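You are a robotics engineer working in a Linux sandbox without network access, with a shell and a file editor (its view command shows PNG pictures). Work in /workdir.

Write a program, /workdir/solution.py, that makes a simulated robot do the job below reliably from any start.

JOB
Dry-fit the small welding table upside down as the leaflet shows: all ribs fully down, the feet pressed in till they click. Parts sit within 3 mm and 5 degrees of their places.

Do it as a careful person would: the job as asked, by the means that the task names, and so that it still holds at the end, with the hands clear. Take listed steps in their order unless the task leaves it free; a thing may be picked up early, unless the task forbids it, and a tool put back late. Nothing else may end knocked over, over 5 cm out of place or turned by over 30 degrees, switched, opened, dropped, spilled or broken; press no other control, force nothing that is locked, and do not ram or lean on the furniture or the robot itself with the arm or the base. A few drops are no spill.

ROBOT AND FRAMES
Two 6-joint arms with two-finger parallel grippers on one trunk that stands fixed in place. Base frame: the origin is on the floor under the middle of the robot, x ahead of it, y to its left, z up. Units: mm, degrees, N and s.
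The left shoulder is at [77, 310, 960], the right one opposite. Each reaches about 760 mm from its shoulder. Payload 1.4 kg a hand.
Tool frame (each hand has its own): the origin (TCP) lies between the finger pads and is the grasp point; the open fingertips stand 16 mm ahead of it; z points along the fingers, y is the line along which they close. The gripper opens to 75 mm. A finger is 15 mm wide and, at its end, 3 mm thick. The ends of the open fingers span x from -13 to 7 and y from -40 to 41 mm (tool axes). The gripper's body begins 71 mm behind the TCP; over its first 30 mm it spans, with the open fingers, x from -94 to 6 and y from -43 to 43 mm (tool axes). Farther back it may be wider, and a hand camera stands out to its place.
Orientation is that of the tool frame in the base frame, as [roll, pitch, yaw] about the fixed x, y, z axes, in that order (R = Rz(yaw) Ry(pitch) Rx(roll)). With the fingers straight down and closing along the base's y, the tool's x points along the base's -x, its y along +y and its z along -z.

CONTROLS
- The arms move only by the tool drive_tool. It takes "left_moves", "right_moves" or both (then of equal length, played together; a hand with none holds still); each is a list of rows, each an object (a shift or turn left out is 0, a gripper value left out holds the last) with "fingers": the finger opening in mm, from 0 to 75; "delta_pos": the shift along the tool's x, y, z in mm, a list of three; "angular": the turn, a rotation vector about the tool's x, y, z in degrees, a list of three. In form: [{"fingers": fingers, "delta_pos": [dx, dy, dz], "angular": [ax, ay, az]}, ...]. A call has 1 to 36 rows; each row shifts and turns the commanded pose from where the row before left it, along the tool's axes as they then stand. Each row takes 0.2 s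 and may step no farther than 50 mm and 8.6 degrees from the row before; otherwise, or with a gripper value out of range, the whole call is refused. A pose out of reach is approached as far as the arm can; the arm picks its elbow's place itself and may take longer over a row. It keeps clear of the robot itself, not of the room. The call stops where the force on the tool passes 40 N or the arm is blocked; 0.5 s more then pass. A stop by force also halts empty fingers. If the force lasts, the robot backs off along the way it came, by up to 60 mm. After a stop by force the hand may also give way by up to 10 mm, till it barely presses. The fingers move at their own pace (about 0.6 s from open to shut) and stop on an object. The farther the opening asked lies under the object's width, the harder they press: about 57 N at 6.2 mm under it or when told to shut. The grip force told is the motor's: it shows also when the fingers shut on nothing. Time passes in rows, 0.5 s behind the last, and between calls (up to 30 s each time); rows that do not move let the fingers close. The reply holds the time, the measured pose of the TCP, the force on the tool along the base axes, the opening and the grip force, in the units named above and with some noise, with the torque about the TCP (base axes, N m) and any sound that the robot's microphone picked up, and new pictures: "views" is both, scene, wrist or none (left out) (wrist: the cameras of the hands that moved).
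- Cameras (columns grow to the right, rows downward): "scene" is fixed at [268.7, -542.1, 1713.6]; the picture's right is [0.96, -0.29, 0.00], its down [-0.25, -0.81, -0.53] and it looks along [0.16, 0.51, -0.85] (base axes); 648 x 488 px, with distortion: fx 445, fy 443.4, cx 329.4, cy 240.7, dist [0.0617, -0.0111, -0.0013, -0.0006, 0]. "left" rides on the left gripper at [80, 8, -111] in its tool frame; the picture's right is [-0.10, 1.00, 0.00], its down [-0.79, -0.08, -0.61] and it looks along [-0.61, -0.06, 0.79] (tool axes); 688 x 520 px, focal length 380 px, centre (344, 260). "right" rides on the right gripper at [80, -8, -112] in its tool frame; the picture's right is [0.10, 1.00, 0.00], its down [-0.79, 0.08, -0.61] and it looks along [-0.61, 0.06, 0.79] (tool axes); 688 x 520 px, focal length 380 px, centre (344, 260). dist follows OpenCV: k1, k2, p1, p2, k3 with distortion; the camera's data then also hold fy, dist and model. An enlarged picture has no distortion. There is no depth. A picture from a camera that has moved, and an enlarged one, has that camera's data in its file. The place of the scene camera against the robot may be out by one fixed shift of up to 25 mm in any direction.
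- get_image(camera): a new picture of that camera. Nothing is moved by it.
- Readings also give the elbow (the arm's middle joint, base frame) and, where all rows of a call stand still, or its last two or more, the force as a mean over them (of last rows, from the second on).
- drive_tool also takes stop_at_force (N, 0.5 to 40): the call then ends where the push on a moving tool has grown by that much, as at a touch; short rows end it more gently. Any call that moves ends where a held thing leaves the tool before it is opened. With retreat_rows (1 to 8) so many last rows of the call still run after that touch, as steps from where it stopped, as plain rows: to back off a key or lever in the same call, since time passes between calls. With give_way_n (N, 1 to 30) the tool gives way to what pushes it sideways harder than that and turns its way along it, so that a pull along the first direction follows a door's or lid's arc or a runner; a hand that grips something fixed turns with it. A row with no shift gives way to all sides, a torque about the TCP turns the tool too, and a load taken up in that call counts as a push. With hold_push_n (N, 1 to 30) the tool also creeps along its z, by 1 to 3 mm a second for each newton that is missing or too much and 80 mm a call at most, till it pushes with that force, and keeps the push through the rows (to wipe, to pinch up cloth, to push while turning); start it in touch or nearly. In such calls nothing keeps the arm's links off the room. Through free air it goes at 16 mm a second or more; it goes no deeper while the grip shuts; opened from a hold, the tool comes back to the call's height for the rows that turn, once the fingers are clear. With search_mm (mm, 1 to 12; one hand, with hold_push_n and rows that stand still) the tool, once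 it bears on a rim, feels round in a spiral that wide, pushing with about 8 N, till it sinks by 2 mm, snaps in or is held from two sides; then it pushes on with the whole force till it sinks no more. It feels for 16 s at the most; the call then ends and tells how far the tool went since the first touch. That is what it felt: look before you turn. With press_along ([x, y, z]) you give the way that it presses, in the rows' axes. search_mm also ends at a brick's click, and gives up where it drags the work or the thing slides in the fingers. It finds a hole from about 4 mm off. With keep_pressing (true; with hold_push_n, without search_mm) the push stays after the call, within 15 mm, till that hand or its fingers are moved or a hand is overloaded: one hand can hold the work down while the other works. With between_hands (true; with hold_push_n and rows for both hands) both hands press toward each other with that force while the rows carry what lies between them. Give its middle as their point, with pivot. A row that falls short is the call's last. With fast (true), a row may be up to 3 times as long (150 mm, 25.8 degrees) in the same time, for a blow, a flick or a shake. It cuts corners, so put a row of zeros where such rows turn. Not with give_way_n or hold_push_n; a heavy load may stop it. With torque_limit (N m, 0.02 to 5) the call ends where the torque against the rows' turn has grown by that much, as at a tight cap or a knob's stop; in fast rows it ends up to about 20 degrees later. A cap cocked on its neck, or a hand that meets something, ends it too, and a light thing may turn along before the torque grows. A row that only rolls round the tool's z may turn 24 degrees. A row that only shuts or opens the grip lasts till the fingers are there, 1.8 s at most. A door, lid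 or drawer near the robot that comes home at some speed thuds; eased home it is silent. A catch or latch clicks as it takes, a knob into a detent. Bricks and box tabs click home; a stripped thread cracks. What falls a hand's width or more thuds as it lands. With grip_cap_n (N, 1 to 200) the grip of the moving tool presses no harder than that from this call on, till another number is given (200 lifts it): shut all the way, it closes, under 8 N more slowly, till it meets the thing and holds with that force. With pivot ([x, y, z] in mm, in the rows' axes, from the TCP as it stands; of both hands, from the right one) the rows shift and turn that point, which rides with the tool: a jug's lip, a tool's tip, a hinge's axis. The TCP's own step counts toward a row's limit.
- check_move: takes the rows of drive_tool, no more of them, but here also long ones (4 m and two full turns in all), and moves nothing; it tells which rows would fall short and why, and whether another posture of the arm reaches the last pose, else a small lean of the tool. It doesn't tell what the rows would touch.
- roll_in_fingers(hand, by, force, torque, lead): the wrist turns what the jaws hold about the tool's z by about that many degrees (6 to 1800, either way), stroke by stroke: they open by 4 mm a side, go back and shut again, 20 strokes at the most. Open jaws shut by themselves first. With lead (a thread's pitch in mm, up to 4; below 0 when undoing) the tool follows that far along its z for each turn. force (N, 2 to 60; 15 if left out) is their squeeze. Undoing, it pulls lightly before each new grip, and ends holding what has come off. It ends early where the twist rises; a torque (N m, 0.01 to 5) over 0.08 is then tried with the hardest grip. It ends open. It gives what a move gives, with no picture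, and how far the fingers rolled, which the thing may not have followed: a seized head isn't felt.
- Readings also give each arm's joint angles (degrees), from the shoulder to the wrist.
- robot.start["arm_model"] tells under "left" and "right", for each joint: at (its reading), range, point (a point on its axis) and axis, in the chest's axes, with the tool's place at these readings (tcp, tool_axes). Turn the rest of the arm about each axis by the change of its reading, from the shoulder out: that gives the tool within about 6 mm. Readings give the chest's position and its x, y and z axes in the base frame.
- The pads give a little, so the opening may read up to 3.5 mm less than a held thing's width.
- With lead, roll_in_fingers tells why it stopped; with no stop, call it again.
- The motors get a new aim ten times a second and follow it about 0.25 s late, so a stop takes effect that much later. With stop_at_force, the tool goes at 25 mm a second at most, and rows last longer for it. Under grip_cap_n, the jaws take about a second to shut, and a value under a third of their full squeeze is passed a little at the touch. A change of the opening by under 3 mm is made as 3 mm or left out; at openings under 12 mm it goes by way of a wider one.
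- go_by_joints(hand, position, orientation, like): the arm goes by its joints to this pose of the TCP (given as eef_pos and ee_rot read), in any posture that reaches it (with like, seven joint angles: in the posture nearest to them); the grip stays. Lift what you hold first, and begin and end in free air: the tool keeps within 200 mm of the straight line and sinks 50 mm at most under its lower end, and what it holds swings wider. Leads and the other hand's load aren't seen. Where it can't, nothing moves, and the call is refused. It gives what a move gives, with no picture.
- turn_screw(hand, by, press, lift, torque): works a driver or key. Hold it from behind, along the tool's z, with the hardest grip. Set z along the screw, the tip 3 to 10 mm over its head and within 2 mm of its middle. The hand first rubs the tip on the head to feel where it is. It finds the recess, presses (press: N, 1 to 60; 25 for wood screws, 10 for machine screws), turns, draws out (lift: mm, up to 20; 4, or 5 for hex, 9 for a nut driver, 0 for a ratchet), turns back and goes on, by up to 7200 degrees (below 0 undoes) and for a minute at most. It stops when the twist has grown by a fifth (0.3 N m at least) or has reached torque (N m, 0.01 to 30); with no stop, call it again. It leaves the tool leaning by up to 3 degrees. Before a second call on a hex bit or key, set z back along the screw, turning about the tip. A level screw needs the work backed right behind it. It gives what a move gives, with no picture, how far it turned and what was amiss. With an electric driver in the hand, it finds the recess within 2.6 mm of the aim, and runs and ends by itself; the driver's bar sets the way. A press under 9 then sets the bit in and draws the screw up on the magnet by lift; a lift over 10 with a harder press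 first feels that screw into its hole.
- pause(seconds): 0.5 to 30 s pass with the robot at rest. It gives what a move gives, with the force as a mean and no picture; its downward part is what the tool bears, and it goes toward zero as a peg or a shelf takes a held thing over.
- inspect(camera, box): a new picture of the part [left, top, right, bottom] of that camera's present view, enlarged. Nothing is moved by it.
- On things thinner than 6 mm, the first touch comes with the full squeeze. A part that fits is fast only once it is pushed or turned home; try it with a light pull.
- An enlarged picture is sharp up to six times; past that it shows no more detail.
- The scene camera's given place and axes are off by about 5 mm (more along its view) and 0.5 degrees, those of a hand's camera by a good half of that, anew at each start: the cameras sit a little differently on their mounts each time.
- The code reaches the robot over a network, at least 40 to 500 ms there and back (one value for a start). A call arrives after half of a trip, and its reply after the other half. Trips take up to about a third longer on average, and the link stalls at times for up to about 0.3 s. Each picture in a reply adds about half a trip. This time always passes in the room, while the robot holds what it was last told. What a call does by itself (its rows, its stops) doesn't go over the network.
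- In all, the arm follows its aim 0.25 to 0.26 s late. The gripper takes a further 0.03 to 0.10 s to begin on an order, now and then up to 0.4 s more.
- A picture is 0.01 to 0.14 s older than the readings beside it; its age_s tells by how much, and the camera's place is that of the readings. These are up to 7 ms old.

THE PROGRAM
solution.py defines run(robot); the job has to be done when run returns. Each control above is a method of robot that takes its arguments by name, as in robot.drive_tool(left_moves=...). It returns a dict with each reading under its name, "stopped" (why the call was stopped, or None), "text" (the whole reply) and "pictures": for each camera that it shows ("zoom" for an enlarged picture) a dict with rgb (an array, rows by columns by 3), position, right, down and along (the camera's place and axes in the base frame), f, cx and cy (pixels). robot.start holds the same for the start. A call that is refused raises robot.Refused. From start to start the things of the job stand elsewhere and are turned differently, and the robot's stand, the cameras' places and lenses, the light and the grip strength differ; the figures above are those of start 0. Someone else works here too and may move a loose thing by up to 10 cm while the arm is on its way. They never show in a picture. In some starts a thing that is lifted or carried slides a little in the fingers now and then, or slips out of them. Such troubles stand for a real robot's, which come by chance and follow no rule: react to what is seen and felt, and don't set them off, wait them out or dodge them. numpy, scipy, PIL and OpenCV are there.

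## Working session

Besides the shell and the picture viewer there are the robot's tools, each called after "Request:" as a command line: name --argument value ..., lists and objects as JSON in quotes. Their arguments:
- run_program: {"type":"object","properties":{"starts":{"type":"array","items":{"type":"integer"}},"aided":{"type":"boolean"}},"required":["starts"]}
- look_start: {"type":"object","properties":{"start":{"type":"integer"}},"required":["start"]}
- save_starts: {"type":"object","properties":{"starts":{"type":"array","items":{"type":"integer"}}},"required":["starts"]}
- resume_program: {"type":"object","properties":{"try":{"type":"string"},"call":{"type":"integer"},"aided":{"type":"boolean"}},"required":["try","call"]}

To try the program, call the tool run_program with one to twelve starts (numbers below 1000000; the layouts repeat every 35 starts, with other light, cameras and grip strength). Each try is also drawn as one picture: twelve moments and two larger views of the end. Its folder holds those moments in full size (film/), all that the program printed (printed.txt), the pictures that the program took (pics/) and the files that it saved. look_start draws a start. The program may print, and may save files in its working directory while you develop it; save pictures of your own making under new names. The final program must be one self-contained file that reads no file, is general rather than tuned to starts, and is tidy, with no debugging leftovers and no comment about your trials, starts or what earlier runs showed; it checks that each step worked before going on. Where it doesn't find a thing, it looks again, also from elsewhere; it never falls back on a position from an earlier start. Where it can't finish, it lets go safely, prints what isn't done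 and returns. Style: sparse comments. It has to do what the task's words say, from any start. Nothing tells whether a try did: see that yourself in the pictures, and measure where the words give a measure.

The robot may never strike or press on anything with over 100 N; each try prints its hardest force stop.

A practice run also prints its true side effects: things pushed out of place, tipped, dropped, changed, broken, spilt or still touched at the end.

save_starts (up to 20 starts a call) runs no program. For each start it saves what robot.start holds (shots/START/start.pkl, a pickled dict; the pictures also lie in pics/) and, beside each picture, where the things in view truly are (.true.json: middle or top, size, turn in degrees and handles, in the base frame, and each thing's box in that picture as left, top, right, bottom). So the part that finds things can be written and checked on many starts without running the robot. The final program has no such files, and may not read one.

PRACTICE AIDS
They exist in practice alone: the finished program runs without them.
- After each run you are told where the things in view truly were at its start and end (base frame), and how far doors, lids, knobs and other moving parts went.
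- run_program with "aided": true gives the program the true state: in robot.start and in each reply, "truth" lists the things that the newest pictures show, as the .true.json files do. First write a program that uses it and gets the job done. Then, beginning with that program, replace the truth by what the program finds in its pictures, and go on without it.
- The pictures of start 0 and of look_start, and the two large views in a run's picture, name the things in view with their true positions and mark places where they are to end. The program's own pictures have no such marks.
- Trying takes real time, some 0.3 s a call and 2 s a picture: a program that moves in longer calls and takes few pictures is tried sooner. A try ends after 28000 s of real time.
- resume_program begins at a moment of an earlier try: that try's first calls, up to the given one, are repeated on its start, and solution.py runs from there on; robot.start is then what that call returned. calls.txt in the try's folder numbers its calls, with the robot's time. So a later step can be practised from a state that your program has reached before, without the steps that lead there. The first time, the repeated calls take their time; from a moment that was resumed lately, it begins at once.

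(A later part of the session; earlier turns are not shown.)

View /tmp/m1.png

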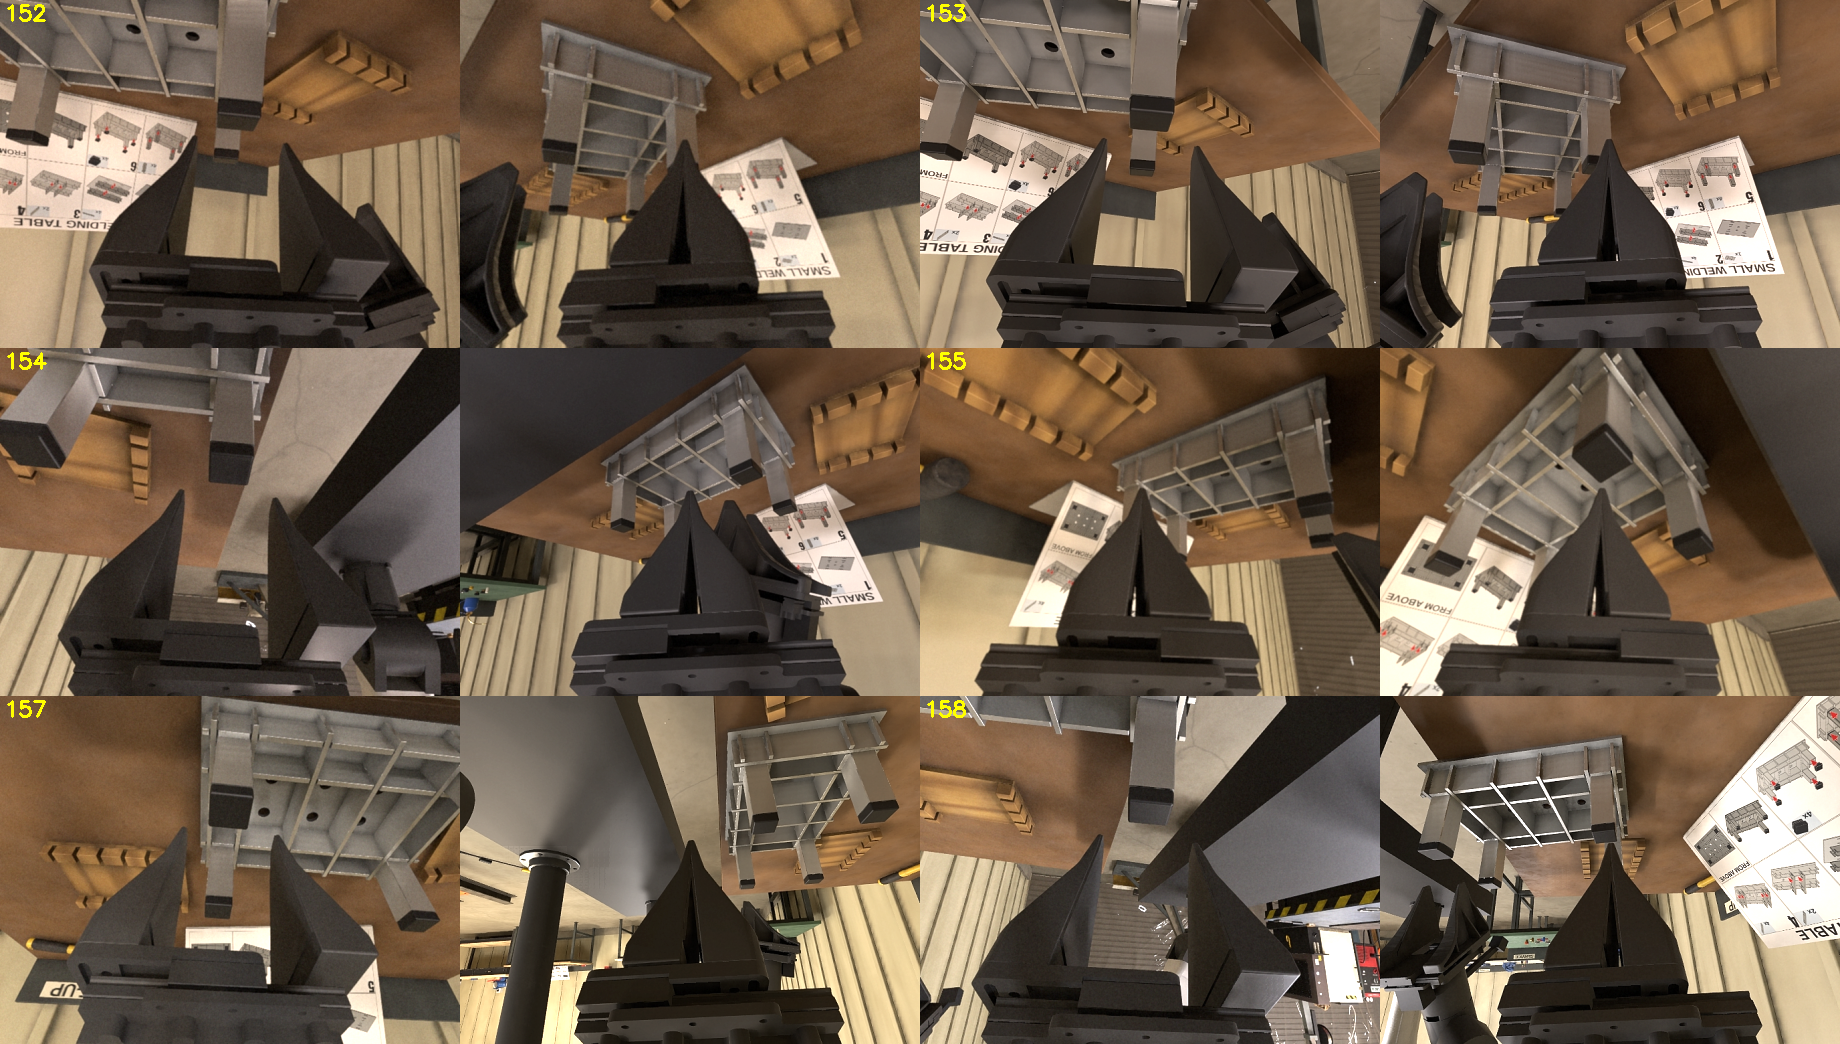

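View /tmp/m2.png

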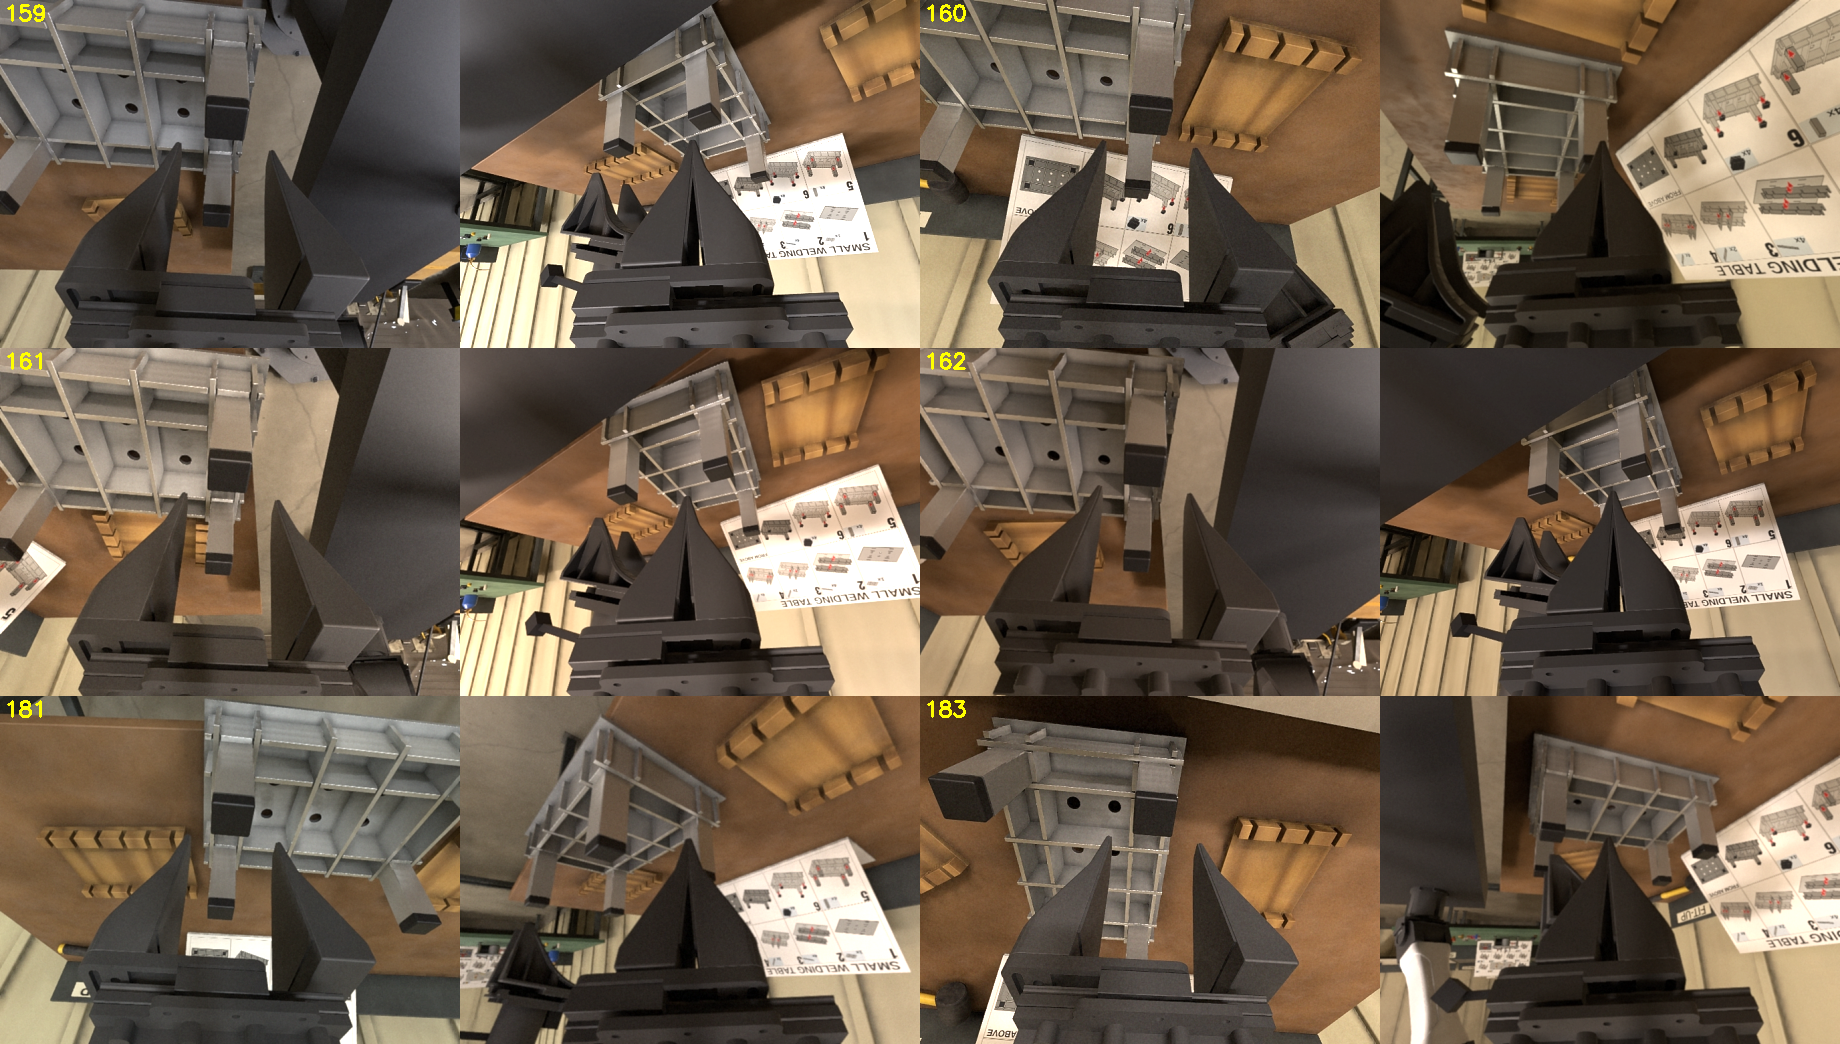

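View /tmp/m3.png

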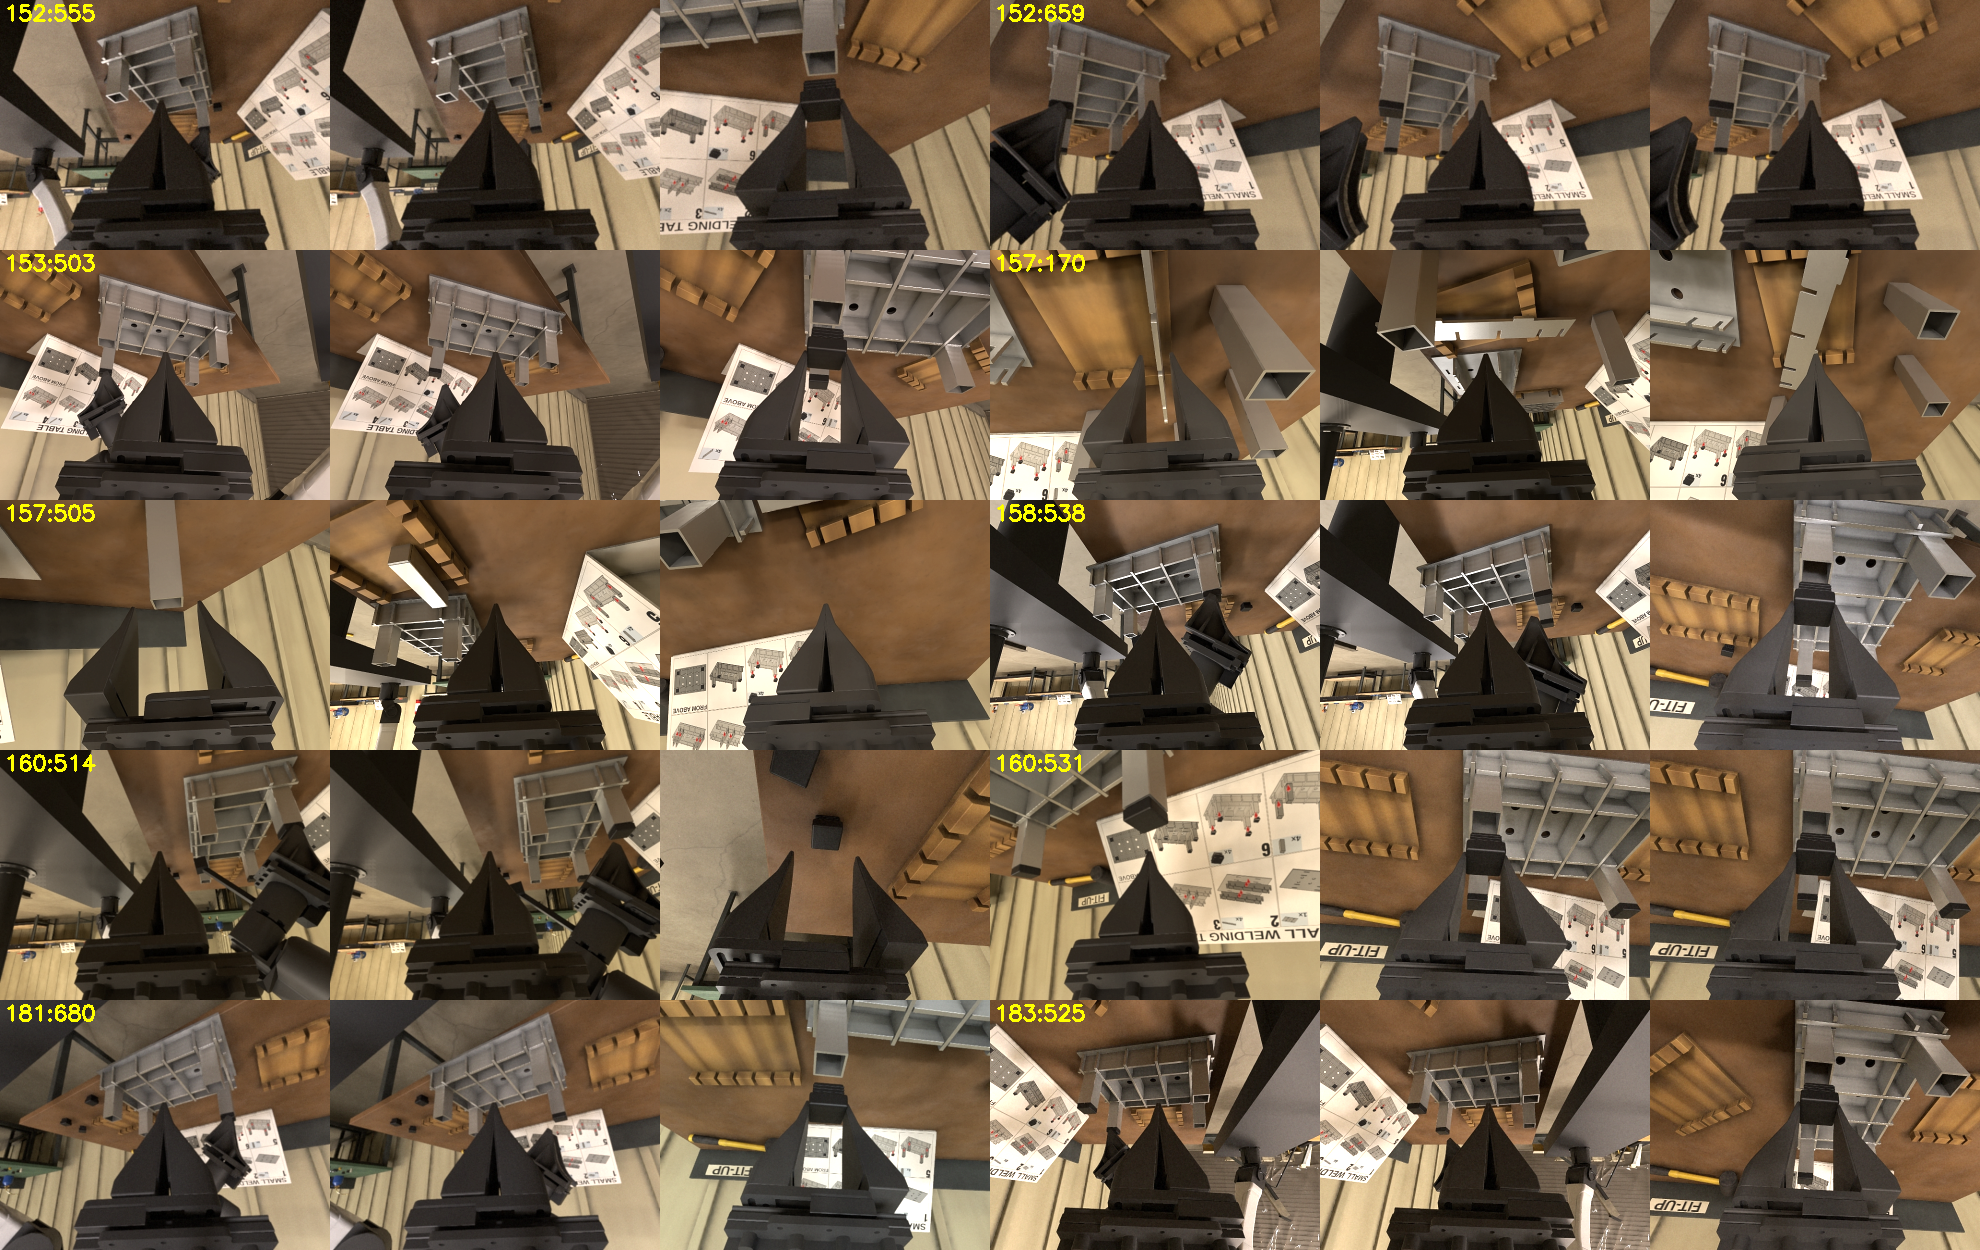

